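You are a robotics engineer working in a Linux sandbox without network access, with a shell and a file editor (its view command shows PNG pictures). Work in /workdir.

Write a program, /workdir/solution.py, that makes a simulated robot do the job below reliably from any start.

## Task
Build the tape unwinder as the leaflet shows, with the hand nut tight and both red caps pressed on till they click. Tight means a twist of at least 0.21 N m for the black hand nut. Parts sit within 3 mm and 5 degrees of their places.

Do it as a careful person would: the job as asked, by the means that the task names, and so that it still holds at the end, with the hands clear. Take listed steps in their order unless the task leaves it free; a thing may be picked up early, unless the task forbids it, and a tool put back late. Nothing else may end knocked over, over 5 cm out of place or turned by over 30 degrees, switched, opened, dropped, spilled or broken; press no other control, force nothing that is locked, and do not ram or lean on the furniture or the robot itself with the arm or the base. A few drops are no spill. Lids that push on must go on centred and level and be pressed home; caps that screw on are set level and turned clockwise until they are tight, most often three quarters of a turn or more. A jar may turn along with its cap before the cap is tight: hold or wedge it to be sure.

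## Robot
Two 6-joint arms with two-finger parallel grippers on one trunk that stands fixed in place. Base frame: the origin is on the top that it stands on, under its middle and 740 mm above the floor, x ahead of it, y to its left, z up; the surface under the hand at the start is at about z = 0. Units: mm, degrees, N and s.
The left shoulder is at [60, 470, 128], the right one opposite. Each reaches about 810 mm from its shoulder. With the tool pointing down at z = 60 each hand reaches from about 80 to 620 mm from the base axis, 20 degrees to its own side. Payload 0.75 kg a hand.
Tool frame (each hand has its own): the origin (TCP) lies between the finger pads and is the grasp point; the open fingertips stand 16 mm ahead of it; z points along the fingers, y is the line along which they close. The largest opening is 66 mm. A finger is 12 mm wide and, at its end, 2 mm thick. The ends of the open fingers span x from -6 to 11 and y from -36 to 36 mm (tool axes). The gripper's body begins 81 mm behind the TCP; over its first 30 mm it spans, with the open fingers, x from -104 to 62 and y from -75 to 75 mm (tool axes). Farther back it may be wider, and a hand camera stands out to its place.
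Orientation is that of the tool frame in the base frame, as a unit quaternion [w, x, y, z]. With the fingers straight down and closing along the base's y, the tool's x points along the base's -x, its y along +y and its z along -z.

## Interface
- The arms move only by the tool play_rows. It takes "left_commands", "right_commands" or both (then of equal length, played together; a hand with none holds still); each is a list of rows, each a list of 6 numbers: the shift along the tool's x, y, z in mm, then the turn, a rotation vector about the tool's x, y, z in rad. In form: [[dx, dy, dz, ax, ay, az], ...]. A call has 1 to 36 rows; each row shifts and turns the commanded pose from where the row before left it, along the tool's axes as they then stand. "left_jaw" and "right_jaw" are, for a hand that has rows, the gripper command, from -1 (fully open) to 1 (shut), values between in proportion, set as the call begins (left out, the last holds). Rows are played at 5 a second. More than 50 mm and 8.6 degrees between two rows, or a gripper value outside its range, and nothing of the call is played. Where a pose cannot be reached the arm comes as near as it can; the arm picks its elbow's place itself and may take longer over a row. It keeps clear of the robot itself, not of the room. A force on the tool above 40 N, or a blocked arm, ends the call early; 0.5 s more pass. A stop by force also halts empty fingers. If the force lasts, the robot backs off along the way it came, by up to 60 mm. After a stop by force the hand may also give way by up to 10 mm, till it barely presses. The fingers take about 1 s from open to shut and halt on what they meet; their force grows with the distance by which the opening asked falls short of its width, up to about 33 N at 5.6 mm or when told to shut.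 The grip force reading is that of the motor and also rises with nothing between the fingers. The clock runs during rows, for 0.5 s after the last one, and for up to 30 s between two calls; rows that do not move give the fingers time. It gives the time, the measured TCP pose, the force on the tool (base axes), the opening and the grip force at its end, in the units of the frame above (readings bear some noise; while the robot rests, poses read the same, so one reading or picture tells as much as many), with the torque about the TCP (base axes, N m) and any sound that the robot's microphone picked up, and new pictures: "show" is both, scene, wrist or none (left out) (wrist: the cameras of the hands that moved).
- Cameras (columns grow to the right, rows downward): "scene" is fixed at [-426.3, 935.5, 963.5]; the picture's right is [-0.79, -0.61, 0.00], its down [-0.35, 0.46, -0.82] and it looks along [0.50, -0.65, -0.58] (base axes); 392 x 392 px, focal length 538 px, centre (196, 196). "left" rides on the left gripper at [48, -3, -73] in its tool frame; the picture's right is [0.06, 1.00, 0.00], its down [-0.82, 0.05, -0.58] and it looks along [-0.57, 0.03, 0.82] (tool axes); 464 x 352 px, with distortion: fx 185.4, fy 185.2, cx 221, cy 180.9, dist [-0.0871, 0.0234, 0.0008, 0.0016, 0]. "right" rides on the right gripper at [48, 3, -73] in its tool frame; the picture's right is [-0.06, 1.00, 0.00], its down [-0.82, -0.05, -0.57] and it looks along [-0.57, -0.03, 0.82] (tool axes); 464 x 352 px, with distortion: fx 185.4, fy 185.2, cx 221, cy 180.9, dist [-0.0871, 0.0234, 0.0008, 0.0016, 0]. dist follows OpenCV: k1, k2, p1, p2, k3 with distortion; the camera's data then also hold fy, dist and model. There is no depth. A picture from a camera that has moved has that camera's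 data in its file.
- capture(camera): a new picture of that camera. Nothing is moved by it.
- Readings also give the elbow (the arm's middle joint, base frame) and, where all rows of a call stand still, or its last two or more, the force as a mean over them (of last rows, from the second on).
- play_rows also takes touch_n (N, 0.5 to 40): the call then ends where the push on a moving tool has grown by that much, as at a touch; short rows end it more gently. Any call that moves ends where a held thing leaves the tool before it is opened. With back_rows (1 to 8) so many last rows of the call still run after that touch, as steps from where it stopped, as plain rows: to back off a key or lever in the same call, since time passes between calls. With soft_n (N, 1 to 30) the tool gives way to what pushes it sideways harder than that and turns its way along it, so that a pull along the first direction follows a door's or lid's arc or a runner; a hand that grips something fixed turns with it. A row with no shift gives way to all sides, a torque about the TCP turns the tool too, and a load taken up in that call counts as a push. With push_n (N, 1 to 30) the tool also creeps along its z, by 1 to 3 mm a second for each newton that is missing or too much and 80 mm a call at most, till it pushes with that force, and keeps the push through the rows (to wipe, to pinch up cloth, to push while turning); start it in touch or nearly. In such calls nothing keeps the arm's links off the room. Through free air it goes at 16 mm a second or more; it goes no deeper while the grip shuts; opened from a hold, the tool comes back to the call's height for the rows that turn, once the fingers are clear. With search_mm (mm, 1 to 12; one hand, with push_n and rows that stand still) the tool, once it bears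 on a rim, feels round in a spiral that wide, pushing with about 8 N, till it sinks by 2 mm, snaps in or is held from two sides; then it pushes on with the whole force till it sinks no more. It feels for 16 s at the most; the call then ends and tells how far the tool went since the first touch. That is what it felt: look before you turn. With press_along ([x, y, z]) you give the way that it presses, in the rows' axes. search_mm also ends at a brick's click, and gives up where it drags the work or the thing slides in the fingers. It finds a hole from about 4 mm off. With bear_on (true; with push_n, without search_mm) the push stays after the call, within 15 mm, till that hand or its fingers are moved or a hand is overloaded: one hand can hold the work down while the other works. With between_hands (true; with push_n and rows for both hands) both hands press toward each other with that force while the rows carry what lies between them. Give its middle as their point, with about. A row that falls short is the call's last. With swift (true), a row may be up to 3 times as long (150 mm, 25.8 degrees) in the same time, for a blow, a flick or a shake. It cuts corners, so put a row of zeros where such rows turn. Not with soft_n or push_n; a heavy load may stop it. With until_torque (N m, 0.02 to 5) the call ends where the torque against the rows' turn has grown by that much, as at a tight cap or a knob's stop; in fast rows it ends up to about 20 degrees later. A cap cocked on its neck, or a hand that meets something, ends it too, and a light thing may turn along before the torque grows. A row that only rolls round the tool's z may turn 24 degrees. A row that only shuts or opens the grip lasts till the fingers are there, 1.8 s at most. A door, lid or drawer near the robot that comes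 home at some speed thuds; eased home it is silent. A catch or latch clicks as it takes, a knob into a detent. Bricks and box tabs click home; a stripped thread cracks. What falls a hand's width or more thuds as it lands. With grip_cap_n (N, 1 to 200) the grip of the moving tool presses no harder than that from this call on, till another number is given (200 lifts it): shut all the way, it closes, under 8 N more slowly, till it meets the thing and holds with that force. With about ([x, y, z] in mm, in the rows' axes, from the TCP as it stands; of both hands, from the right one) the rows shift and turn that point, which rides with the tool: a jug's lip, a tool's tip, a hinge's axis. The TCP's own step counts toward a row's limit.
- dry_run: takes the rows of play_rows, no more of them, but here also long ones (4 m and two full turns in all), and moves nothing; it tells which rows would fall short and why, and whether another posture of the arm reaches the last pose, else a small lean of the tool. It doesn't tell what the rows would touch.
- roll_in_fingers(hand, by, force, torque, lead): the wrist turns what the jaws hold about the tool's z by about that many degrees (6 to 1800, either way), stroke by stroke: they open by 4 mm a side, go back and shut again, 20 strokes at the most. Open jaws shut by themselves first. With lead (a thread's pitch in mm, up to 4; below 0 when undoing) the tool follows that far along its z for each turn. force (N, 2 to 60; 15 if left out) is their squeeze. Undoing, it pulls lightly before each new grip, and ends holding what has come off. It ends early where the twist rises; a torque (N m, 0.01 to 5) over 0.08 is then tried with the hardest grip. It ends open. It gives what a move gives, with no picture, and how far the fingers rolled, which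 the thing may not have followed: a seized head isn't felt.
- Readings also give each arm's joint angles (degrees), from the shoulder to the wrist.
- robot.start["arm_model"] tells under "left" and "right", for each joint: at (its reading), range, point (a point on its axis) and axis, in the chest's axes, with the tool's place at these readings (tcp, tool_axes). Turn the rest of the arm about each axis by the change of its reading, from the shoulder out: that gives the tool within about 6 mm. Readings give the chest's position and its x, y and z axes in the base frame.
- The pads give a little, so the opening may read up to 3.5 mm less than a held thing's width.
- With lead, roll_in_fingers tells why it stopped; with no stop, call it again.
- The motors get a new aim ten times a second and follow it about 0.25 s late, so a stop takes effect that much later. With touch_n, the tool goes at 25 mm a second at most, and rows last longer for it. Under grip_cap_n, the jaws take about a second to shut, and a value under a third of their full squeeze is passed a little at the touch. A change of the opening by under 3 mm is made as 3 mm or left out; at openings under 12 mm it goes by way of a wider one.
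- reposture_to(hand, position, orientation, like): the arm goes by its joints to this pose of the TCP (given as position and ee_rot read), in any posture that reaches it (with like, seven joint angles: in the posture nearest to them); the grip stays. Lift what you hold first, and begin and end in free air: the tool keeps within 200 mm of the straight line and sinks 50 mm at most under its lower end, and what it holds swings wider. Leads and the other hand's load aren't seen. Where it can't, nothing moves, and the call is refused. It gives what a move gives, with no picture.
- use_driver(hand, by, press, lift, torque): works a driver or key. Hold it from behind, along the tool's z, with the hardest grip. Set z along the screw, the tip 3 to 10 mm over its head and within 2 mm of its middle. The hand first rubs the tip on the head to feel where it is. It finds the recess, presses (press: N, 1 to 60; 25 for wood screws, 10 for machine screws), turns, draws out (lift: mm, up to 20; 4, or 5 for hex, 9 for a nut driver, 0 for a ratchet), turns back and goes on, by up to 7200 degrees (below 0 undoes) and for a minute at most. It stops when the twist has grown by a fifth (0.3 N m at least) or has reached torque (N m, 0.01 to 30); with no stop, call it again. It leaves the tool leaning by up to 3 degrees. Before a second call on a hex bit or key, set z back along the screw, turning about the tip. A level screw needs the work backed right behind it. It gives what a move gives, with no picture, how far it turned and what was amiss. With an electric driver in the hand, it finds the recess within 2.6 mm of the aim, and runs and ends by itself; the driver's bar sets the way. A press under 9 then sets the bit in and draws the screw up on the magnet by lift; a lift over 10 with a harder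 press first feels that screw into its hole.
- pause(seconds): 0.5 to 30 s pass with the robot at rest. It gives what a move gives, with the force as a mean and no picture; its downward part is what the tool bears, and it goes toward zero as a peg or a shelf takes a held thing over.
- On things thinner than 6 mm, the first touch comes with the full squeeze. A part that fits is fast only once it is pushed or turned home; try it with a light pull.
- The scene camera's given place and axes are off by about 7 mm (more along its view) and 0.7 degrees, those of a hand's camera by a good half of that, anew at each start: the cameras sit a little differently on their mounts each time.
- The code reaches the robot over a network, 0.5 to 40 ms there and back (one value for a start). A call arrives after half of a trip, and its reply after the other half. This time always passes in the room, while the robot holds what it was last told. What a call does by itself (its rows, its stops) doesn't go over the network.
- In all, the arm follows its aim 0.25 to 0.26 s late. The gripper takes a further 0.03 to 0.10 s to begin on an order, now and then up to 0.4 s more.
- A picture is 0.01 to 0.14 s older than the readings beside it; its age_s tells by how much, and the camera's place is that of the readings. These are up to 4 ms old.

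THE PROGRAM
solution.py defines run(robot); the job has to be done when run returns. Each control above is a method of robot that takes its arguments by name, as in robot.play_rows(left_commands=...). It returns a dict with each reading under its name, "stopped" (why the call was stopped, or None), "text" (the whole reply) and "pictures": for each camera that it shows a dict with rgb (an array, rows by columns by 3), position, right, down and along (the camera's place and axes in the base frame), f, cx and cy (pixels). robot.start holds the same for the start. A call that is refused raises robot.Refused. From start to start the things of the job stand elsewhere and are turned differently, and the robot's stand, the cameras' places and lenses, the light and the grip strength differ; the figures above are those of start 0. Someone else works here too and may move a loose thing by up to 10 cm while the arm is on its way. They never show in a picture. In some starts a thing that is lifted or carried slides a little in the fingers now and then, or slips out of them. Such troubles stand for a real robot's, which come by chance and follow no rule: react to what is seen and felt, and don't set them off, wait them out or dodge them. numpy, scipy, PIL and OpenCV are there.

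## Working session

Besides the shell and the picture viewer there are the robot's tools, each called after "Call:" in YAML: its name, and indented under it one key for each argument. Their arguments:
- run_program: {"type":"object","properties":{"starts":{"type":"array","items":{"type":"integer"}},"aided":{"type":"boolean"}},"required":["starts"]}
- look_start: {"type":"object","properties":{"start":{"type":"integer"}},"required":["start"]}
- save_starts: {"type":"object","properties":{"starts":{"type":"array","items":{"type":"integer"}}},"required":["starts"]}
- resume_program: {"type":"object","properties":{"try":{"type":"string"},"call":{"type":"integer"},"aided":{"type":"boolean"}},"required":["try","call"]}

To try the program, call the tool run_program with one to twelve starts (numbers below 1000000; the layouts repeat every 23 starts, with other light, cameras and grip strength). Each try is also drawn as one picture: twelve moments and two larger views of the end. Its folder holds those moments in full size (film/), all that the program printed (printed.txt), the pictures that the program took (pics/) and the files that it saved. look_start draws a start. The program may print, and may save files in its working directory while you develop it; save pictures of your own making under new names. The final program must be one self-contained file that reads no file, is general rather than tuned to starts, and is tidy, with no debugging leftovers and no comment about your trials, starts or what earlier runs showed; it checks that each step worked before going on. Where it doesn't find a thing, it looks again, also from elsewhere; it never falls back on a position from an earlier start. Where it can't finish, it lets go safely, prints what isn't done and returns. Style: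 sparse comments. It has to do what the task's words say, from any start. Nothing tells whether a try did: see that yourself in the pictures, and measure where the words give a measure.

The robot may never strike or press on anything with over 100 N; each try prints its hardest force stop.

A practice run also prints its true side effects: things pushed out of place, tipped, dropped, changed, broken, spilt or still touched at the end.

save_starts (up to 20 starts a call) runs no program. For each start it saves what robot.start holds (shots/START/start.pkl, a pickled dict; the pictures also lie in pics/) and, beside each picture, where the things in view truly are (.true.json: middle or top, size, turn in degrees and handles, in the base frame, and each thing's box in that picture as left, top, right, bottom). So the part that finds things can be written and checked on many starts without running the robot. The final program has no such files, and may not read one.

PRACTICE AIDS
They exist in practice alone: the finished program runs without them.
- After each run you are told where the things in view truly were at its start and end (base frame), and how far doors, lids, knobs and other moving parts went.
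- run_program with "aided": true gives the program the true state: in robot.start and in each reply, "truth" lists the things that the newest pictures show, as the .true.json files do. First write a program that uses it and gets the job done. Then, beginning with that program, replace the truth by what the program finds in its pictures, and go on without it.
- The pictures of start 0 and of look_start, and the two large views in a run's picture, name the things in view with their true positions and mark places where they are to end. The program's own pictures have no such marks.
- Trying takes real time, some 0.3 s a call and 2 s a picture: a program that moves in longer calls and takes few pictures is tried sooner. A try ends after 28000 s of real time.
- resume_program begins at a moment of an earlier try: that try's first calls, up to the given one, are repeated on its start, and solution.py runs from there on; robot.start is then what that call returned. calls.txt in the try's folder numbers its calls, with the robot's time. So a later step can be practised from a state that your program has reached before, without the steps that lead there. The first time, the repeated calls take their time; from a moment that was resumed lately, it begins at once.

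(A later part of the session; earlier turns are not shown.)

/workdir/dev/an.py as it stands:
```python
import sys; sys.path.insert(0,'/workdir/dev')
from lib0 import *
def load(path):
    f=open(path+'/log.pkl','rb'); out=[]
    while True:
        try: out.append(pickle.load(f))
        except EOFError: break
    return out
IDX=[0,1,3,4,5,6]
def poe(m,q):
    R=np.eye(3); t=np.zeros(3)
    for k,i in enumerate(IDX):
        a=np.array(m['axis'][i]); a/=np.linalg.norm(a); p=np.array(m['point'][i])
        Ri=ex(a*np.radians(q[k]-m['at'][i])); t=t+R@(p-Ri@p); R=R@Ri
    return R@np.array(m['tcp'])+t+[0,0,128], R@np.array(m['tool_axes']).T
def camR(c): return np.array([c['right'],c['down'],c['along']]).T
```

```bash
cd /workdir && cat src/f_find.py
```

```text
SLIDING = (3, 3, 0.01, 1e-4, 1e-4, 0.03)
LEVEL = (2, 2, 2, 1e-3, 1e-3, 1e-3)
CELL = 2.0
GRID = np.stack(np.meshgrid(np.arange(-60, 700, CELL), np.arange(-700, 700, CELL), [0.0], indexing="ij"), -1)[:, :, 0]


def cells(points):
    index = np.clip(np.round((points - GRID[0, 0])[..., :2] / CELL).astype(int), 0, np.array(GRID.shape[:2]) - 1)
    return index[..., 0], index[..., 1]


def offsets_within(reach):
    steps = np.arange(-int(reach / CELL), int(reach / CELL) + 1) * CELL
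    return np.stack(np.meshgrid(steps, steps, indexing="ij"), -1)


def disc(radius):
    return (norm(offsets_within(radius)) <= radius + 0.9).astype(np.uint8)


def grown(mask, radius):
    return cv2.distanceTransform((~mask).astype(np.uint8), cv2.DIST_L2, 5) <= radius / CELL


def correlate(values, window):
    return cv2.filter2D(values.astype(np.float32), -1, window.astype(np.float32), borderType=cv2.BORDER_CONSTANT)


class Relief:
    """The height of what stands on the bench, as a map over the grid."""

    def __init__(self, things, floor=0.0):
        self.height, self.widened = np.zeros(GRID.shape[:2], np.float32) + floor, {}
        for thing in things:
            near = norm((GRID - thing.middle)[..., :2]) < thing.shapes[0].radius + 20
            top = 400 * (1 - thing.first_hit(GRID[near] + 400 * UP, GRID[near], 0))
            self.height[near] = np.maximum(self.height[near], top)

    def clearance(self, points, margin):
        """How far the points stay above everything within a margin of them."""
        if margin not in self.widened:
            self.widened[margin] = cv2.dilate(self.height, disc(margin))
        return np.min(points[..., 2] - self.widened[margin][cells(points)], -1)


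class Mosaic:
    """What most views see on a surface of a given height, as a map over the grid."""

    def __init__(self, views, height):
        points = GRID + np.multiply.outer(height, UP)
        layers = np.full((len(views) + 1,) + GRID.shape, 255, np.uint8)
        count = np.zeros(GRID.shape[:2], int)
        for view, layer in zip(views, layers):
            near = np.nonzero(norm(points - view.p) < 420)
            pixels = view.project(points[near])
            clear = sample(view.clear, pixels, cv2.INTER_NEAREST) > 0
            seen = tuple(index[clear] for index in near)
            layer[seen] = sample(view.rgb, pixels[clear])
            count[seen] += 1
        layers.sort(0)
        middles = np.stack([np.maximum(count - 1, 0) // 2, count // 2])[..., None]
        self.colour = np.take_along_axis(layers, middles, 0).mean(0).astype(np.float32)
        self.seen = count > 0
        self.lightness = np.log(self.colour.mean(2) + 5)
        self.shares = (self.colour[..., :2] + 1) / (self.colour.sum(2, keepdims=True) + 3)
        red, green, blue = np.take_along_axis(layers, count[None, ..., None] // 3, 0)[0].transpose(2, 0, 1) + 1.0
        self.green = np.clip(40 * (green - np.maximum(red, blue)) / (red + green + blue), 0, 1)

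    def mean(self, feature, window):
        """Around each cell, the mean of a feature over the seen cells of a window."""
        total, share = (correlate(x, window / window.sum()) for x in (feature * self.seen, self.seen))
        return np.where(share > 0.4, total / np.maximum(share, 0.4), np.nan)

    def bench_top(self):
        green = ~grown(self.green < 0.9, 15)
        if not green.any():
            raise Trouble("the bench is not in view")
        hull = cv2.convexHull(cv2.findNonZero(green.astype(np.uint8)))
        return grown(cv2.fillConvexPoly(np.zeros(green.shape, np.uint8), hull, 1) > 0, 10)

    def rectangle(self, plate, free):
        """The likeliest place and turn of a grey plate on the green bench."""
        grey, best = (1 - 2 * self.green) * self.seen * free, []
        for yaw in rad(np.arange(0, 180, 3)):
            beyond = np.max(np.abs(offsets_within(plate.radius + 10) @ rot_z(yaw)[:2, :2]) - plate.high[:2], -1)
            inside, outside = (beyond < -1) & (beyond > -13), (beyond > 1) & (beyond < 7)
            worth = correlate(grey, inside / inside.sum() - outside / outside.sum())
            best.append((worth.max(), GRID.reshape(-1, 3)[worth.argmax()], rot_z(yaw)))
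        return max(best, key=lambda entry: entry[0])[1:]

    def candidates(self, kind, free, count):
        """The places that look most like a part of this kind."""
        radius, offsets = kind.shape.radius, offsets_within(kind.shape.radius + 10)
        distance = norm(offsets)
        face = (distance < radius - 1) & (distance >= kind.shape.bore * (not kind.shape.blind))
        around = (distance > radius + 3) & (distance < radius + 10)
        likeness = np.exp(-0.5 * (norm(self.shares - kind.colour) / (0.04 if kind.shade else 0.07)) ** 2)
        feature = likeness * (0.15 if kind.shade else 1) + kind.shade * self.lightness
        sector = np.arctan2(offsets[..., 1], offsets[..., 0]) // (np.pi / 4) % 8
        contrast = self.mean(feature, face) - np.sort([self.mean(feature, around & (sector == i)) for i in range(8)], 0)[5]
        slope = cv2.Sobel(self.lightness, -1, 0, 1) + 1j * cv2.Sobel(self.lightness, -1, 1, 0)
        lie = slope ** 2 / (np.abs(slope) ** 2 + 0.15 ** 2)
        rims = (np.abs(distance - radius) < 1.5) | (np.abs(distance - kind.shape.bore) < 1.5)
        window = rims * np.exp(2j * np.arctan2(offsets[..., 1], offsets[..., 0])) / rims.sum()
        roundness = correlate(lie.real, window.real) + correlate(lie.imag, window.imag)
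        worth = np.nan_to_num((np.tanh(contrast) + 0.7 * roundness) * (self.mean(likeness, face) > 0.25)) * free
        places = []
        while len(places) < count and worth.max() > 0.1:
            places.append(GRID.reshape(-1, 3)[worth.argmax()])
            worth[norm(GRID - places[-1]) < radius + 4] = 0
        return places


def views_of(point, views, count):
    """The nearest views that show all around the point."""
    around = point + 15 * np.vstack([np.eye(3), -np.eye(3)])
    return sorted((view for view in views if view.sees(around).all()),
                  key=lambda view: norm(view.p - point) / np.sqrt(max(unit(point - view.p) @ view.R[:, 2], 0.01)))[:count]


def best_of(things, views, others=()):
    return max(((thing.score(views, others), thing) for thing in things), key=lambda entry: entry[0])


def best_match(starts, views, shifts, spread, others=(), keep=6):
    """Matches each start against the views and fits the most promising; returns the best score and pose."""
    matches = sorted((start.matched(views[:4], shifts, others) for start in starts), key=lambda entry: -entry[0])
    return best_of([thing.fitted(views, spread, others) for _, thing in matches[:keep]], views, others)


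def resolve(kind, spot, views, others, content=1.0):
    """Tries the ways in which a part can stand, lean or lie on a spot; returns the best score and pose."""
    radius, height = kind.shape.radius, kind.shape.height
    shifts = lattice(1.5, 10, 10, 6)
    standing = best_match([kind.at(spot, np.eye(3))], views, shifts, LEVEL, others)
    if standing[0] > content:
        return standing
    starts, step = [], 5 if radius > 30 else 15
    for tilt in rad(np.arange(step, 31 if radius > 30 else 91 if kind.reversible else 181, step)):
        rise = radius * np.sin(tilt) + height / 2 * abs(np.cos(tilt))
        for yaw in np.linspace(0, 2 * np.pi, 1 + int(2 * np.pi * np.sin(tilt) / rad(step)), endpoint=False):
            R = rot_z(yaw) @ rot_y(tilt)
            starts.append(kind.at(spot + UP * rise - R[:, 2] * height / 2, R))
    score, part = best_match(starts + [standing[1]], views, shifts, [2, 2, 2, 0.2, 0.2, 0.2], others)
    if standing[0] > score - 0.025:
        return standing
    return score, part.flipped() if kind.reversible and part.axis[2] < 0 else part


def find_plate(thing, yaws, views):
    starts = [thing.at(thing.p, thing.R @ rot_z(yaw)) for yaw in rad(yaws)]
    return best_match(starts, views_of(thing.p, views, 12), lattice(1.0, 10, 10, 0), SLIDING, keep=3)


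class Bench:
    """What stands where: the base with the parts already on it, kit boards, loose parts and clutter."""

    def __init__(self, calibration):
        views = calibration.views
        mosaic = Mosaic(views, 12.0)
        self.top, self.loose, self.boards = mosaic.bench_top(), [], []
        self.columns = [Thing([TRUNK], np.zeros(3), np.eye(3))] + [
            Thing([TURRET], sight.kin.shoulder * [1, 1, 0], np.eye(3)) for sight in calibration.sights]
        self.base = Thing([BASE_PLATE, SPINDLE, *POSTS], np.zeros(3), np.eye(3))
        self.find_base(views)
        calibration.refine([self.base])
        for _ in range(2):
            p, R = mosaic.rectangle(KIT_BOARD, self.top & (Relief(self.fixtures()).height == 0))
            score, board = find_plate(Thing([KIT_BOARD], p, R), np.r_[-3:3.1:0.5], views)
            if score > 0.25:
                self.boards.append(board)
        calibration.refine(self.fixtures())
        self.cloud, self.clutter = calibration.cloud(), np.zeros(self.top.shape, np.float32)

    def fixtures(self):
        return [self.base] + self.boards

    def others(self, part=None):
        return [self.base] + [other for other in self.loose if other is not part]

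    def relief(self, without=None, floor=0):
        return Relief(self.columns + self.boards + self.others(without), np.maximum(self.clutter, floor))

    def find_base(self, views):
        p, R = Mosaic(views, 14.0).rectangle(BASE_PLATE, self.top)
        score, base = find_plate(self.base.at(p, R), np.r_[-4:5, 176:185], views)
        if score < 0.35:
            raise Trouble("the unwinder's base is not to be seen")
        self.base = base

    def track_base(self, views, others=()):
        """Follows the base where it has been nudged; tells whether it is still about there."""
        if len(self.base.evidence(views, others)) < 50:
            return True
        base = self.base.fitted(views, (0.7, 0.7, 0.01, 1e-4, 1e-4, 0.006), others, (2.5, 2, 1.5, 1.5))
        score = base.score(views, others)
        starts = [base.at(base.p, base.R @ rot_z(yaw)) for yaw in rad(np.arange(-6, 7, 1.5))]
        far_score, far = best_match(starts, views, lattice(1.0, 12, 12, 0), SLIDING, others, keep=2)
        if max(score, far_score) < 0.33:
            return False
        self.base = far if far_score > score + 0.08 else base
        return True

    def on_pin(self, pin, height):
        return self.base.p + self.base.R @ np.r_[pin.foot[:2], height]

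    def take_stock(self, kinds, views):
        """Finds the large parts, takes what else is large for clutter, and finds the small parts."""
        self.loose, self.clutter = [], 0 * self.clutter
        self.search([kind for kind in kinds if kind.shape.radius > 30], views)
        unknown = (Mosaic(views, 6.0).green < 0.5) & self.top & ~grown(self.relief().height > 0, 10)
        unknown = grown(~grown(~unknown, 27), 31) & unknown
        self.clutter[unknown] = 30
        tall = self.cloud[unknown[cells(self.cloud)] & (self.cloud[:, 2] > 30)]
        if len(tall) > 10:
            tall = tall[cKDTree(tall).query(tall, 5)[0][:, -1] < 20]
        if len(tall) > 10:
            distance, nearest = cKDTree(tall[:, :2]).query(GRID[unknown][:, :2], 3)
            heights = np.median(tall[nearest, 2], 1) + 10 + distance[:, 0] / 2
            self.clutter[unknown] = np.where(distance[:, 0] < 150, heights, 30)
        self.search([kind for kind in kinds if kind.shape.radius <= 30], views)

    def search(self, kinds, views, within=True, hints=()):
        """Adds the parts of these kinds that the views show, the clearest first."""
        ground = cv2.morphologyEx(Relief(self.fixtures()).height, cv2.MORPH_OPEN, disc(16))
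        free = self.top & within & ~grown(Relief(self.loose + self.columns, self.clutter).height > 0, 6)
        mosaics = {level: Mosaic(views, ground + level) for level in {kind.level for kind in kinds}}
        found, wanted = [], list(kinds)
        for kind in dict.fromkeys(kinds):
            for place in [*hints, *mosaics[kind.level].candidates(kind, free, 5 + 2 * kinds.count(kind))]:
                spot = place + UP * ground[cells(place)]
                near = views_of(spot + UP * kind.level, views, 6)
                clear = sum(score > 0.6 and part.kind is kind and not self.taken(part) for score, part in found)
                if len(near) > 1 and clear < kinds.count(kind):
                    found.append(resolve(kind, spot, near, self.others(), 0.62))
        for score, part in sorted(found, key=lambda entry: -entry[0]):
            if score > 0.3 and part.kind in wanted and not self.taken(part):
                self.loose.append(part)
                wanted.remove(part.kind)
        return found

    def taken(self, part):
        """Whether something that is already known stands in its place."""
        inside = part.middle + lattice(1.0, 1, 1, 1) * 0.3 * min(part.kind.shape.radius, part.kind.shape.height)
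        return (any(other.hides(inside, inside + 0.1 * UP, -1.0).any() for other in self.others())
                or any(norm(other.middle - part.middle) < 14 for other in self.loose))
```

```bash
cd /workdir && cat src/h_job.py
```

```text
@dataclass
class Step:
    kind: Kind
    pin: Turned
    seat: float  # the height of its foot when it is home
    rest: float  # and when it is merely put on

    @property
    def top(self):
        return self.pin.foot[2] + self.pin.height


STEPS = [Step(CORK, SPINDLE, 16, 16), Step(BLUE, SPINDLE, 28, 28), Step(ROLL, SPINDLE, 32, 32),
         Step(BLACK, SPINDLE, 57, 57), Step(SPACER, SPINDLE, 82, 82), Step(NUT, SPINDLE, 94, 101),
         *(Step(ROLLER, post, 16, 16) for post in POSTS), *(Step(CAP, post, 48.5, 50) for post in POSTS)]

# Stations for the hand cameras: radius, azimuth, height, yaw, pitch, roll.
CALIBRATING = [(330, 20, 210, 25, 25, 0), (440, 45, 190, -45, 20, 12), (300, 65, 230, -50, 30, -15),
               (400, 68, 170, -25, 10, 15), (450, 20, 180, 50, 15, -10), (230, 35, 170, 0, 15, 10)]
SURVEYING = [(200, -15, 200, 0, -8, 0), (210, 40, 200, 0, -10, 0), (210, 92, 200, -10, -8, 0),
             (350, 80, 200, -15, -10, 0), (350, 45, 200, 15, -10, 0), (340, 0, 200, -10, -10, 0),
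             (470, -5, 200, 0, -5, 0), (460, 28, 200, -15, -5, 0), (470, 52, 200, 10, -5, 0), (540, 60, 200, 0, 12, 0)]
PARKING = (260, 0, 260)


class Job:
    def __init__(self, robot):
        self.arms = [Arm(robot, side) for side in ("left", "right")]
        self.steps, self.bench, self.surveys, self.up_to_date = list(STEPS), None, 0, False

    def nearest_arm(self, point):
        return min(self.arms, key=lambda arm: norm(arm.kin.shoulder - point))

    def go(self, arm, goal, **options):
        for other in self.arms:
            if other is not arm:
                self.park(other)
        return self.travel(arm, goal, **options)

    def travel(self, arm, goal, **options):
        """Goes up, across and down to the goal, no higher than it takes."""
        arm.parked, arm.aim = False, arm.q
        relief = self.bench.relief(floor=40) if self.bench else Relief([])
        points = [finger_points(arm.width), finger_points(options.get("opening", arm.width)), BODY]
        if arm.held:
            points.append(arm.held.p + arm.held.shapes[0].outline(np.zeros(3), 6)[0] @ arm.held.R.T)
        points = np.vstack(points)
        for height, radius in ((0, np.inf), (100, np.inf), (140, np.inf), (180, np.inf), (180, 400), (230, 400)):
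            up, over = arm.raised(arm.aim, height, radius), arm.raised(goal, height, radius)
            path = arm.sweep(up, over)
            if all(relief.clearance(p + points @ R.T, 20) > 12 for p, R in map(arm.kin.pose, [up] + path)):
                break
        if up is not arm.aim:
            path = arm.sweep(arm.aim, up, pace=25) + [up] + path
        if over is not goal:
            path += [over] + arm.sweep(over, goal, pace=25)
        view = arm.play(path, **options)
        if view is None and norm(arm.pose[0] - arm.kin.pose(goal)[0]) > 35:
            arm.failed_at.append(arm.kin.pose(goal))
            raise Trouble(f"the {arm.side} arm was held up on its way")
        return view

    def park(self, arm):
        if not arm.parked:
            self.travel(arm, arm.station(*PARKING))
            arm.parked = True

    def survey(self):
        """Looks the whole bench over, each time from somewhat different places."""
        stations = np.array(SURVEYING if self.bench else CALIBRATING + SURVEYING, float)
        stations += np.array([(0, 0, 0, 0, 0, 0), (-20, -8, 0, 25, 0, 0), (-10, 5, 10, -25, 0, 0)])[self.surveys % 3]
        self.surveys += 1
        views, replies = [], []
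        for arm in self.arms:
            for station in stations:
                views.append(self.go(arm, arm.station(*station), opening=66, look=True))
                replies.append(arm.reply)
        if self.bench:
            self.bench.find_base(views)
        else:
            calibration = Calibration([arm.sight for arm in self.arms], replies)
            self.bench, views = Bench(calibration), calibration.views
        self.bench.take_stock([step.kind for step in self.steps], views)
        self.up_to_date = True

    def look_at(self, part, angles):
        arm, relief = self.nearest_arm(part.p), Relief([part], self.bench.relief().height)
        poses = [viewing_pose(arm, part.middle, swing, pitch, relief) for swing, pitch in angles]
        poses = [q for q in poses if q is not None]
        if poses and abs(poses[-1][5] - arm.q[5]) < abs(poses[0][5] - arm.q[5]):
            poses.reverse()
        return [self.go(arm, q, opening=66, look=True) for q in poses]

    def locate(self, kind, seat):
        """Looks closely at a part of this kind, following it if it has been moved; returns it with the views."""
        for _ in range(4):
            guess = min((part for part in self.bench.loose if part.kind is kind),
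                        key=lambda part: norm(part.p - seat), default=None)
            if guess is None:
                break
            views = self.look_at(guess, [(-65, 0), (0, 15), (65, 0)])
            self.bench.loose.remove(guess)
            self.bench.search([kind], views, norm((GRID - guess.middle)[..., :2]) < 150, [guess.middle * [1, 1, 0]])
            for part in self.bench.loose:
                if part.kind is kind and norm(part.middle - guess.middle) < 20:
                    return part, views
        self.up_to_date = False
        raise Trouble(f"the {kind.name} was not found")

    def pick(self, move, views):
        arm, part, kind, (p, R) = move.arm, move.part, move.part.kind, move.pose
        way = unit(R[:, 1] * R[2, 1] - UP)
        self.go(arm, arm.kin.solve(p - 34 * way, R), opening=kind.opening)
        arm.settle(p - 20 * way, R, 1.0, way, PAD)
        view = arm.look()
        score, seen = best_match([part], [view], lattice(1.0, 8, 8, 0), (1, 1, 0.3, 0.01, 0.01, 0.01), [self.bench.base])
        if score < 0.55 * part.score(views, [self.bench.base]) or norm(seen.middle - part.middle) > 3:
            raise Trouble(f"the {kind.name} has been moved")
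        arm.failed_at.append(move.pose)
        if arm.lower(PAD, p + R @ PAD, way) > 4:
            raise Trouble(f"the fingers did not get round the {kind.name}")
        arm.play([], rest=5, opening=0)
        if abs(arm.width - kind.grip_width) > 4:
            arm.open(min(66, max(kind.opening, arm.width + 10)))
            raise Trouble(f"the {kind.name} was not gripped")
        arm.held = seen.relative(*arm.pose)
        arm.held.p[1] += move.hold.middle[1] - arm.held.middle[1]
        self.bench.loose = [other for other in self.bench.loose if norm(other.middle - part.middle) > 1]
        self.feel_out(arm, arm.shift(UP * 30, pace=6, look=True))

    def feel_out(self, arm, view):
        """Finds how the part sits in the fingers, where it may have slid."""
        seen_by_tool = copy.copy(view)
        seen_by_tool.p, seen_by_tool.R = arm.sight.mount
        views, others = [seen_by_tool], [self.bench.base.relative(*view.tool)]
        held = arm.held.fitted(views, (0.8, 0.4, 0.6, 0.015, 0.02, 0.015), others)
        starts = [held.moved(np.r_[0, 0, 0, 0, tilt, 0]) for tilt in rad(np.arange(-24, 25, 4))]
        score, slid = best_match(starts, views, lattice(1.0, 7, 0, 8), (2, 0.4, 2, 0.03, 0.1, 0.03), others, keep=4)
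        arm.held = slid if score > held.score(views, others) + 0.06 else held

    def bring(self, arm, goal, rise):
        """Carries the held part to above its goal; returns the tool's axes there."""
        cost, p, R = best_pose(arm, goal, arm.held, goal.kind.release, self.bench.relief(), rise)
        if cost == np.inf:
            raise Trouble(f"the {goal.kind.name} is not held so that it can be put there")
        self.go(arm, arm.raised(arm.kin.solve(p + UP * rise, R), p[2] + rise + 12, np.inf))
        return R

    def release(self, arm, clear_height):
        arm.ease()
        arm.open(arm.held.kind.release)
        arm.lift(SHUT_TIPS, clear_height)

    def set_down(self, arm, goal):
        R = self.bring(arm, goal, 35)
        self.feel_out(arm, arm.look())
        R = frame_along(goal.axis) @ frame_along(R @ arm.held.axis).T @ R if goal.axis[2] > 0.5 else R
        arm.settle(goal.middle + UP * 12 - R @ arm.held.middle, R, 2.0, tries=3)
        arm.lower(arm.held.middle, goal.middle - UP * 1.5)
        self.release(arm, goal.middle[2] + 40)
        self.bench.loose.append(goal)

    def align(self, arm, step, R):
        """Holds the part upright just over its pin."""
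        for attempt in range(4):
            view = arm.look()
            self.feel_out(arm, view)
            if not self.bench.track_base([view], [arm.held.carried(*view.tool)]):
                self.up_to_date = False
                raise Trouble("the base has been moved")
            part, target = arm.held.carried(*arm.pose), self.bench.on_pin(step.pin, step.top + 4)
            if attempt and norm((part.p - target)[:2]) < 0.7 and angle_between(part.axis, UP) < 2.5:
                return
            R = frame_along(R @ arm.held.axis).T @ R
            arm.settle(target - R @ arm.held.p, R, 0.4, point=arm.held.p)

    def put_on(self, arm, step):
        goal = step.kind.at(self.bench.on_pin(step.pin, step.rest), np.eye(3))
        R = self.bring(arm, goal, step.top + 10 - step.rest)
        for _ in range(4):
            self.align(arm, step, R)
            gap = arm.lower(arm.held.p, self.bench.on_pin(step.pin, step.rest))
            for _ in range(2):
                if gap > 2.5:
                    arm.seek()
                    self.feel_out(arm, arm.look())
                    gap = arm.where(arm.held.p)[2] - step.rest
            if gap < 4:
                return self.release(arm, max(step.top, step.rest + step.kind.shape.height) + 15)
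            arm.lift(arm.held.p, step.top + 10)
        raise Trouble(f"the {step.kind.name} does not go on")

    def inspect(self, step):
        """The part as it sits on its pin; None if it is not there."""
        kind, bench = step.kind, self.bench
        expected = kind.at(bench.on_pin(step.pin, step.rest), np.eye(3))
        views = self.look_at(expected, [(-55, 10), (55, 10)])
        if not bench.track_base(views, [expected]):
            self.up_to_date = False
            raise Trouble("the base has been moved")
        home = kind.at(bench.on_pin(step.pin, step.seat), np.eye(3))
        starts = [home.at(home.p + UP * rise, home.R) for rise in np.arange(0, step.top - step.seat + 4, 5)]
        score, part = best_match(starts, views, lattice(0.8, 0.8, 0.8, 2.4), (1, 1, 2, 0.03, 0.03, 0.01), [bench.base], 3)
        return part if score - part.shows_through(views, bench.base) > 0.18 else None

    def over_pin(self, step, point, height, opening, tolerance):
        """Holds a point of the empty, upright tool over a pin; returns the arm."""
        target = self.bench.on_pin(step.pin, height)
        arm = self.nearest_arm(target)
        R = tool_frame(heading(target - arm.kin.shoulder))
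        q = arm.kin.solve(target + UP * 10 - R @ point, R)
        if q is None:
            raise Trouble(f"the {step.kind.name} is out of reach")
        self.go(arm, q, opening=opening)
        arm.settle(target - R @ point, R, tolerance, point=point)
        return arm

    def tighten(self, step, nut):
        """Runs the nut down stroke by stroke, then twists it until the wrist feels it tight."""
        tips, height = UP * 17, nut.p[2] + 4
        arm = self.over_pin(step, tips, nut.p[2] + 24, 44, 0.6)
        arm.lower(tips, self.bench.on_pin(step.pin, height))
        idle = []
        try:
            for _ in range(16):
                arm.roll(-150 - np.degrees(arm.kin.spin * arm.q[5]))
                idle.append(abs(arm.twist))
                miss = self.bench.on_pin(step.pin, height) - arm.where(tips)
                if norm(miss) > 1.5:
                    arm.shift(0.8 * miss, pace=2)
                arm.play([], rest=3, opening=0, grip_cap_n=12)
                if abs(arm.width - NUT.grip_width) > 4:
                    raise Trouble("the hand nut was not gripped")
                arm.roll(300, until_torque=0.1)
                if arm.reply["stopped"] and self.twist_tight(arm, np.median(idle)):
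                    return True
                arm.open(42)
                height = max(step.seat + 4, height - 1)
            return False
        finally:
            arm.play([], rest=3, opening=44, grip_cap_n=200)
            arm.lift(tips, step.top + 25)

    @staticmethod
    def twist_tight(arm, friction):
        arm.play([], rest=3, opening=0, grip_cap_n=200)
        recent = [0, 0]
        while np.degrees(arm.kin.spin * arm.q[5]) < 155 and len(recent) < 70:
            arm.roll(5)
            recent.append(arm.twist - friction)
            if min(recent[-2:]) > 0.32:
                return True
        return False

    def press(self, step, cap):
        """Presses the cap with the shut fingertips, harder each time, until it clicks."""
        top = cap.p[2] + CAP.shape.height
        arm = self.over_pin(step, SHUT_TIPS, top + 6, 0, 0.7)
        arm.lower(SHUT_TIPS, self.bench.on_pin(step.pin, top))
        for force in (12, 18, 24, 30):
            arm.play([], rest=8, push_n=force)
            if self.clicked():
                break
        arm.lift(SHUT_TIPS, top + 25)
        return self.clicked()

    def clicked(self):
        return any(max(arm.heard.rfind("snap"), arm.heard.rfind("click")) > arm.heard.rfind("pop") for arm in self.arms)

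    def let_go(self):
        """Sets down whatever a hand still holds."""
        for arm in self.arms:
            if arm.held:
                kind, here = arm.held.kind, arm.pose[0]
                spots = free_spots(self.bench, self.bench.relief(), kind.shape.radius,
                                   lambda spots: norm(spots - here) + norm(spots - arm.kin.shoulder) * 1.2, 6)
                for spot in spots:
                    if arm.held:
                        with suppress(Trouble):
                            self.set_down(arm, kind.at(spot, np.eye(3)))
            if arm.held:
                arm.lower(arm.held.middle, arm.where(arm.held.middle) * [1, 1, 0])
                self.release(arm, 150)

    def fit(self, step):
        """Goes on looking and acting until the part is seen to be home and, where it has to be, fast."""
        kind, handled, fast, reason = step.kind, False, False, "it did not stay in its place"
        fasten = {NUT: self.tighten, CAP: self.press}.get(kind)
        for arm in self.arms:
            arm.heard, arm.failed_at = "", []
        for _ in range(14):
            try:
                if not self.up_to_date:
                    self.survey()
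                part = self.inspect(step) if handled else None
                off = None if part is None else part.p - self.bench.on_pin(step.pin, step.seat)
                on = part is not None and norm(off[:2]) < 2 and angle_between(part.axis, UP) < 4
                if on and -4 < off[2] < 2.4 and (fast or not fasten):
                    foot = np.r_[step.pin.foot[:2], step.seat]
                    self.bench.base.shapes.append(Turned(kind.shape.profile, kind.shape.bore, foot, kind.shape.blind))
                    return
                if on and fasten and part.p[2] < step.rest + 4:
                    fast = fasten(step, part)
                    continue
                seat = kind.at(self.bench.on_pin(step.pin, step.rest), np.eye(3))
                part, views = (part, []) if part else self.locate(kind, seat.p)
                move = plan_fitting(self.arms, self.bench, part, seat, step.top + 10 - step.rest)
                self.pick(move, views)
                fast = False
                if move.goal is seat:
                    handled = True
                    self.put_on(move.arm, step)
                else:
                    self.set_down(move.arm, move.goal)
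            except Trouble as trouble:
                reason = trouble
                self.let_go()
        raise Trouble(f"{kind.name}: {reason}")


def run(robot):
    job = Job(robot)
    try:
        while job.steps:
            job.fit(job.steps[0])
            job.steps.pop(0)
    except (Trouble, robot.Refused) as trouble:
        print(f"Stopped at the {trouble}. Not done:", ", ".join(step.kind.name for step in job.steps))
    for action in (job.let_go, *(partial(job.park, arm) for arm in job.arms)):
        with suppress(Trouble, robot.Refused):
            action()
```

```bash
cd /workdir && cat dev/hooks.py && cat dev/calls.py && cat dev/dv.py && cat dev/rbuild.sh dev/resume.py
```

```text
# ---- development only ----
import pickle, time, traceback, functools, os
np.set_printoptions(precision=2, suppress=True, linewidth=220)
LOG = open('log.txt', 'w'); DEV = type('D', (), dict(n=0, t=0, pics=0, depth=0, truth=[], job=None, t0=time.time()))
def say(*a): print(f'{DEV.n:4d}', ' ' * DEV.depth, *a, file=LOG, flush=True)
class Logged:
    def __init__(s, r):
        s.r = r; s.start = r.start; s.Refused = r.Refused; s.f = open('log.pkl', 'wb'); s.put('start', {}, r.start)
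    def put(s, n, k, d):
        pickle.dump((n, k, d), s.f); s.f.flush()
    def __getattr__(s, n):
        f = getattr(s.r, n)
        def g(**k):
            try: d = f(**k)
            except s.Refused as e: say('REFUSED', e); raise
            DEV.n += 1; DEV.t = d['time']; s.put(n, k, d)
            if d.get('pictures') and 'truth' in d: DEV.truth = d['truth']
            if d.get('stopped') and 'torque grew' not in d['stopped']: say('STOPPED', d['stopped'])
            if d.get('heard'): say('HEARD', d['heard'])
            return d
        return g
TRUE = {CORK: 'cork brake ring', BLUE: 'blue flange', ROLL: 'film roll', BLACK: 'black flange', SPACER: 'spacer collar', NUT: 'black hand nut', ROLLER: 'guide roller', CAP: 'post cap'}
def true_of(kind): return [(t['centre'], t['tilt']) for t in DEV.truth if t['name'] == TRUE[kind]] or ''
def snap(v, things, name, at=None):
    im = cv2.resize(v.rgb, None, fx=3, fy=3, interpolation=cv2.INTER_CUBIC)
    for t in things:
        for u in v.project(t.outline(v, [o for o in things if o is not t])[0]): cv2.circle(im, tuple(((u * 3 + 1) * 16).astype(int)), 14, (255, 0, 255), -1, cv2.LINE_AA, 4)
    cv2.imwrite(f'v{DEV.n:03d}_{name}.jpg', im[::-1, ::-1, ::-1])
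def brief(t): return 'None' if t is None else f'{t.middle} tilt {angle_between(t.axis, UP):.1f}'
def hook(cls, name, before=None, after=None):
    f = getattr(cls, name); static = isinstance(cls.__dict__[name], staticmethod)
    @functools.wraps(f)
    def g(*a, **k):
        c = before(*a, **k) if before else None
        DEV.depth += 1
        try: r = f(*a, **k)
        except Trouble as e:
            if not getattr(e, 'said', 0): say('TROUBLE in', name, e); e.said = 1
            raise
        finally: DEV.depth -= 1
        if after: after(c, r, *a, **k)
        return r
    setattr(cls, name, staticmethod(g) if static else g)
def keep(j, step):
    say('=====', step.kind.name, f't={DEV.t:.0f} real={time.time() - DEV.t0:.0f} cpu={time.process_time():.0f}')
    if j.bench:
        b = j.bench
        pickle.dump(dict(left=len(j.steps), top=b.top, clutter=b.clutter, cloud=b.cloud, base=(b.base.p, b.base.R), boards=[(x.p, x.R) for x in b.boards], loose=[(x.kind.name, x.p, x.R) for x in b.loose],
                         arms=[(a.sight.offsets, a.sight.mount, a.sight.stated_mount, (a.parked, a.kin.stand, a.kin.shoulder)) for a in j.arms], model={k: a.robot.start[k] for k in ('arm_model',) for a in j.arms}), open(f'state{DEV.n:03d}.pkl', 'wb'))
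hook(Job, 'fit', keep)
hook(Job, 'survey', None, lambda c, r, j: say('survey: base', j.bench.base.p, f'{np.degrees(heading(j.bench.base.R[:, 0])):.1f} boards {len(j.bench.boards)};', '; '.join(f'{p.kind.name} {p.middle.round().astype(int)} {angle_between(p.axis, UP):.0f}' for p in j.bench.loose)))
def a_search(c, r, b, kinds, views, *x):
    say('search', ' '.join(f"{p.kind.name.split()[-1] if len(kinds) > 1 else ''}{'*' if p in b.loose else ''}{s:.2f}" for s, p in r), *([brief(p) for s, p in r if p in b.loose] + [true_of(kinds[0])] if len(kinds) == 1 else []))
    if len(views) < 5 and views: snap(views[1], [p for s, p in r if p in b.loose], 'see')
hook(Bench, 'search', None, a_search)
hook(Job, 'pick', lambda j, m, v: say('pick', m.arm.side, f'cost {m.cost:.1f} hold pitch {angle_between(m.hold.axis, -UP):.0f} tool tilt {angle_between(m.pose[1][:, 2], -UP):.0f}', 'hold', m.hold.p, 'goal', m.goal.p), lambda c, r, j, m, v: say('width', m.arm.width))
def a_feel(c, r, j, arm, view):
    h = arm.held; w = h.carried(*view.tool)
    say('hold', h.p, h.axis, 'moved', h.p - c.p, f'{angle_between(h.axis, c.axis):.1f} score {c.carried(*view.tool).score([view], [j.bench.base]):.2f}>{w.score([view], [j.bench.base]):.2f}', true_of(h.kind)); snap(view, [w, j.bench.base], 'held')
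hook(Job, 'feel_out', lambda j, arm, v: arm.held, a_feel)
hook(Bench, 'track_base', lambda b, v, o=(): b.base, lambda c, r, b, v, o=(): say('base', r, (b.base.p - c.p)[:2], f'{np.degrees(heading((c.R.T @ b.base.R)[:, 0])):.2f} score {b.base.score(v, o):.2f} n {len(b.base.evidence(v, o))}'))
hook(Arm, 'settle', lambda a, *x, **k: DEV.n, lambda c, r, a, p, R, tol, way=-UP, point=np.zeros(3), **k: say('settle', DEV.n - c, 'miss', a.where(point) - p - R @ point, f'{np.degrees(norm(turn_vector(a.pose[1] @ R.T))):.1f}'))
TRACE = []
def a_shift(c, r, a, *x, **k): TRACE.append((a.pose, a.force))
hook(Arm, 'shift', None, a_shift)
hook(Arm, 'lower', lambda *a, **k: TRACE.clear(), lambda c, r, a, point, target, way=-UP: say(f'lower gap {r:.1f}:', ' '.join('{2:.0f}({0:.1f},{1:.1f})f{3:.0f}'.format(*(p + R @ point - target), -f @ way) for (p, R), f in TRACE)))
hook(Arm, 'seek', None, lambda c, r, a: say('SEEK', a.reply.get(f'the {a.side} tool went since the first touch'), a.force))
hook(Arm, 'roll', None, lambda c, r, a, d, **k: say(f'roll {d:.0f} q {np.degrees(a.q[5]):.0f} M {a.twist} w {a.width} at', a.pose[0] - DEV.job.bench.on_pin(SPINDLE, 0), 'stop' if a.reply['stopped'] else ''))
def a_look(c, r, j, *a): DEV.views = r
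hook(Job, 'look_at', None, a_look)
def a_insp(c, r, j, step):
    b = j.bench; say('inspect', None if r is None else (r.p - b.on_pin(step.pin, step.seat), f'tilt {angle_between(r.axis, UP):.1f} score {r.score(DEV.views, [b.base]):.2f}'), true_of(step.kind))
    for i, v in enumerate(DEV.views): snap(v, [b.base] + ([r] if r else []), f'insp{i}')
hook(Job, 'inspect', None, a_insp)
for name in ('tighten', 'press', 'set_down', 'put_on', 'locate', 'travel', 'align', 'bring'): hook(Job, name, None, (lambda name: lambda c, r, *a, **k: say(name, '->', r) if name in ('tighten', 'press', 'set_down') else None)(name))
_init = Job.__init__
def init(j, robot): _init(j, robot); DEV.job = j
Job.__init__ = init
_run = run
def run(robot):
    try: _run(Logged(robot))
    except Exception: say(traceback.format_exc()); raise
    say('END', f't={DEV.t:.0f} real={time.time() - DEV.t0:.0f} cpu={time.process_time():.0f} left', len(DEV.job.steps))
import sys; sys.path.insert(0,'/workdir/dev')
from an import load
import numpy as np
from scipy.spatial.transform import Rotation
np.set_printoptions(precision=1,suppress=True,linewidth=200)
L=load('/workdir/runs/'+sys.argv[1])
for i in range(int(sys.argv[2]),int(sys.argv[3])+1):
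    n,k,d=L[i]; s='left' if 'left_commands' in k else 'right'; R=Rotation.from_quat(np.roll(d[s+'_ee_rot'],-1)).as_matrix()
    print(i,s[0],len(k[s+'_commands']),{a:b for a,b in k.items() if 'commands' not in a and a!='show'},np.array(d[s+'_position']),'z',R[:,2].round(2).tolist(),'x',R[:,0].round(2).tolist(),'F',np.array(d.get(s+'_mean force',d[s+'_wrist_force'])),'M',d[s+'_moment'],'w',d[s+'_grip_width'],'q',np.array(d[s+'_joint angles'])[[0,1,3,4,5,6]].round(),(d['stopped'] or '')[:int(sys.argv[4]) if len(sys.argv)>4 else 0])
import sys,pickle,time,glob,os; sys.path.insert(0,'/workdir/dev')
from an import load
import numpy as np
np.set_printoptions(precision=2,suppress=True,linewidth=200)
for f in sorted(glob.glob('/workdir/src/*.py')): exec(compile(open(f).read(),f,'exec'))
RUNS=[f'/workdir/runs/008_start{i}' for i in (30,35,45,32,26,37,39,29,33,44,47,41)]
RR=RUNS+[f'/workdir/runs/016_start{r}' for r in (49,53,58,68)]
def mine(L=None):
    L=L or RR; h=(len(L)+1)//2
    return L[:h] if sys.argv[1]=='0' else L[h:]
def survey(run,n=None):
    n=None if '008_' in run else 32
    L=load(run); s=L[0][2]; S=[Sight(s,h) for h in ('left','right')]; truth={}
    for n_,k,d in (L[:35] if n else L):
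        for t in d.get('truth',[]): truth[(t['name'],tuple(np.round(np.array(t['centre'])/10)))]=t
    rep=[d for n_,k,d in L[1:] if d.get('pictures') and all(d[h+'_grip_width']>65 for h in d['pictures'])][:n]
    cf=run+'/cal2.pkl'
    if os.path.exists(cf):
        C=Calibration.__new__(Calibration); C.sights=S
        C.x,C.matches,sm,fg=pickle.load(open(cf,'rb'))
        C.fingers=[]; C.x=np.r_[C.x,0,0,0][:27]
        for si,m,(rgb,w) in zip(S,sm,fg):
            si.stated_mount=m; C.fingers.append(View(rgb,si.lens)); C.fingers[-1].width=w
        C.views=[]; C.advance(0*C.x)
        C.views=[si.view(r) for si in S for r in rep if si.side in r['pictures']]
    else:
        C=Calibration(S,rep); pickle.dump((C.x,C.matches,[si.stated_mount for si in S],[(f.rgb.astype(np.float32),f.width) for f in C.fingers]),open(cf,'wb'))
    return S,C.views,C,list(truth.values())
def tget(truth,name): return [t for t in truth if t['name']==name]
def crop(v,centre,size,pts=None,zoom=None,out=300,gamma=0.8):
    c=v.project(np.array(centre,float)); r=max(6,size*v.lens.focal[0]/((centre-v.p)@v.R[:,2])); z=out/2/r
    M=np.array([[-z,0,out/2+z*c[0]],[0,-z,out/2+z*c[1]]])
    im=cv2.warpAffine((255*(v.rgb/255.)**gamma).astype(np.uint8),M,(out,out),flags=cv2.INTER_CUBIC)
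    if pts is not None and len(pts):
        for u in v.project(pts): cv2.circle(im,tuple(((M[:,:2]@u+M[:,2])*16).astype(int)),14,(255,0,255),-1,cv2.LINE_AA,4)
    return im
def sheet(ims,cols,out='/tmp/m.png'):
    while len(ims)%cols: ims=ims+[np.zeros_like(ims[0])]
    cv2.imwrite(out,np.vstack([np.hstack(ims[i:i+cols]) for i in range(0,len(ims),cols)])[...,::-1])
NAMES={CORK:'cork brake ring',BLUE:'blue flange',ROLL:'film roll',BLACK:'black flange',SPACER:'spacer collar',NUT:'black hand nut',ROLLER:'guide roller',CAP:'post cap'}
ALL=[CORK,BLUE,ROLL,BLACK,SPACER,NUT,ROLLER,ROLLER,CAP,CAP]
def bench_of(run):
    class R0: start=pickle.load(open(run+'/log.pkl','rb'))[2]
    arms=[Arm(R0,s) for s in ('left','right')]
    B=Bench.__new__(Bench); B.top,B.clutter,B.cloud,b,bo,lo=pickle.load(open(run+'/bench.pkl','rb'))
    B.base=Thing([BASE_PLATE,SPINDLE,*POSTS],*b); B.boards=[Thing([KIT_BOARD],*x) for x in bo]; B.loose=[next(k for k in ALL if k.name==n).at(p,R) for n,p,R in lo]
    B.columns=[Thing([TRUNK],np.zeros(3),np.eye(3))]+[Thing([TURRET],a.kin.shoulder*[1,1,0],np.eye(3)) for a in arms]
    return arms,B
# rbuild.sh run call count [extra files]
cd /workdir; echo "STATE='/workdir/runs/$1/state$(printf %03d $2).pkl'; COUNT=$3" > /tmp/st.py; bash dev/build.sh /tmp/st.py dev/resume.py "${@:4}"
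# resumed runs: rebuild the job from the state saved at a step's beginning
def _resumed_init(j, robot):
    st = pickle.load(open(STATE, 'rb'))
    if 'arm_model' not in robot.start or 'left' not in robot.start.get('pictures', {}) or 'right' not in robot.start.get('pictures', {}):
        first = pickle.load(open(os.path.dirname(STATE) + '/log.pkl', 'rb'))[2]
    else: first = robot.start
    now = robot.start; robot.start = first; _init(j, robot); DEV.job = j
    for a, (o, m, sm, pk) in zip(j.arms, st['arms']):
        a.sight.offsets, a.sight.mount, a.sight.stated_mount = o, m, sm
        if isinstance(pk, tuple): a.parked, a.kin.stand, a.kin.shoulder = pk
        else: a.parked = pk
        a.note(now); a.aim = a.q
    b = j.bench = Bench.__new__(Bench); b.top, b.clutter, b.cloud = st['top'], st['clutter'], st['cloud']
    b.base = Thing([BASE_PLATE, SPINDLE, *POSTS], *st['base']); b.boards = [Thing([KIT_BOARD], *x) for x in st['boards']]
    b.columns = [Thing([TRUNK], np.zeros(3), np.eye(3))] + [Thing([TURRET], a.kin.shoulder * [1, 1, 0], np.eye(3)) for a in j.arms]
    b.loose = [next(k for k in TRUE if k.name == n).at(p, R) for n, p, R in st['loose']]
    for s in STEPS[:len(STEPS) - st['left']]: b.base.shapes.append(Turned(s.kind.shape.profile, s.kind.shape.bore, np.r_[s.pin.foot[:2], s.seat], s.kind.shape.blind))
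    j.steps = j.steps[len(STEPS) - st['left']:][:COUNT]; j.up_to_date = True; j.surveys = 1
Job.__init__ = _resumed_init
```

```bash
cd /workdir && grep -n "" runs/018_start49/log.txt | sed -n '1,400p' | awk -F: '{print}' | grep -n -i "nut" | head -5; awk '/fit.*nut/{f=1} f' runs/018_start49/log.txt | head -70 | cut -c1-220
```

```text
3:3:  34    search ring*0.63 collar0.53 collar0.26 collar0.21 collar0.52 collar0.35 collar0.55 collar*0.60 nut*0.70 roller*0.74 roller*0.70 cap*0.58 cap*0.58
4:4:  34   survey: base [262.22  -3.44   0.  ] -100.5 boards 2; film roll [400 416  22] 0; blue flange [235 218  19] 0; black flange [ 348 -358   22] 0; guide roller [454 -70  17] 0; guide roller [ 331 -171   26] 0; hand nut [ 238 -249   19] 0; cork ring [238 429  14] 0; spacer collar [506 -66  12] 51; red cap [ 451 -352   19] 0; red cap [ 254 -378   17] 0
71:71: 213    search collar*0.52 collar0.32 collar0.38 collar0.47 collar0.24 collar0.33 collar0.38 nut*0.67 roller*0.73 roller*0.70 cap*0.43 cap*0.53 cap0.40 cap0.26
72:72: 213   survey: base [261.84  -2.78   0.01] -100.5 boards 2; guide roller [454 -70  18] 0; guide roller [ 331 -171   25] 0; hand nut [ 238 -249   18] 0; red cap [ 451 -351   18] 0; spacer collar [346 149  11] 29; red cap [ 255 -378   16] 0
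87:87: 242  ===== hand nut t=746 real=1097 cpu=151
 432   TROUBLE in fit hand nut: there is no way to take the hand nut
 433  END t=1925 real=2975 cpu=705 left 5
```

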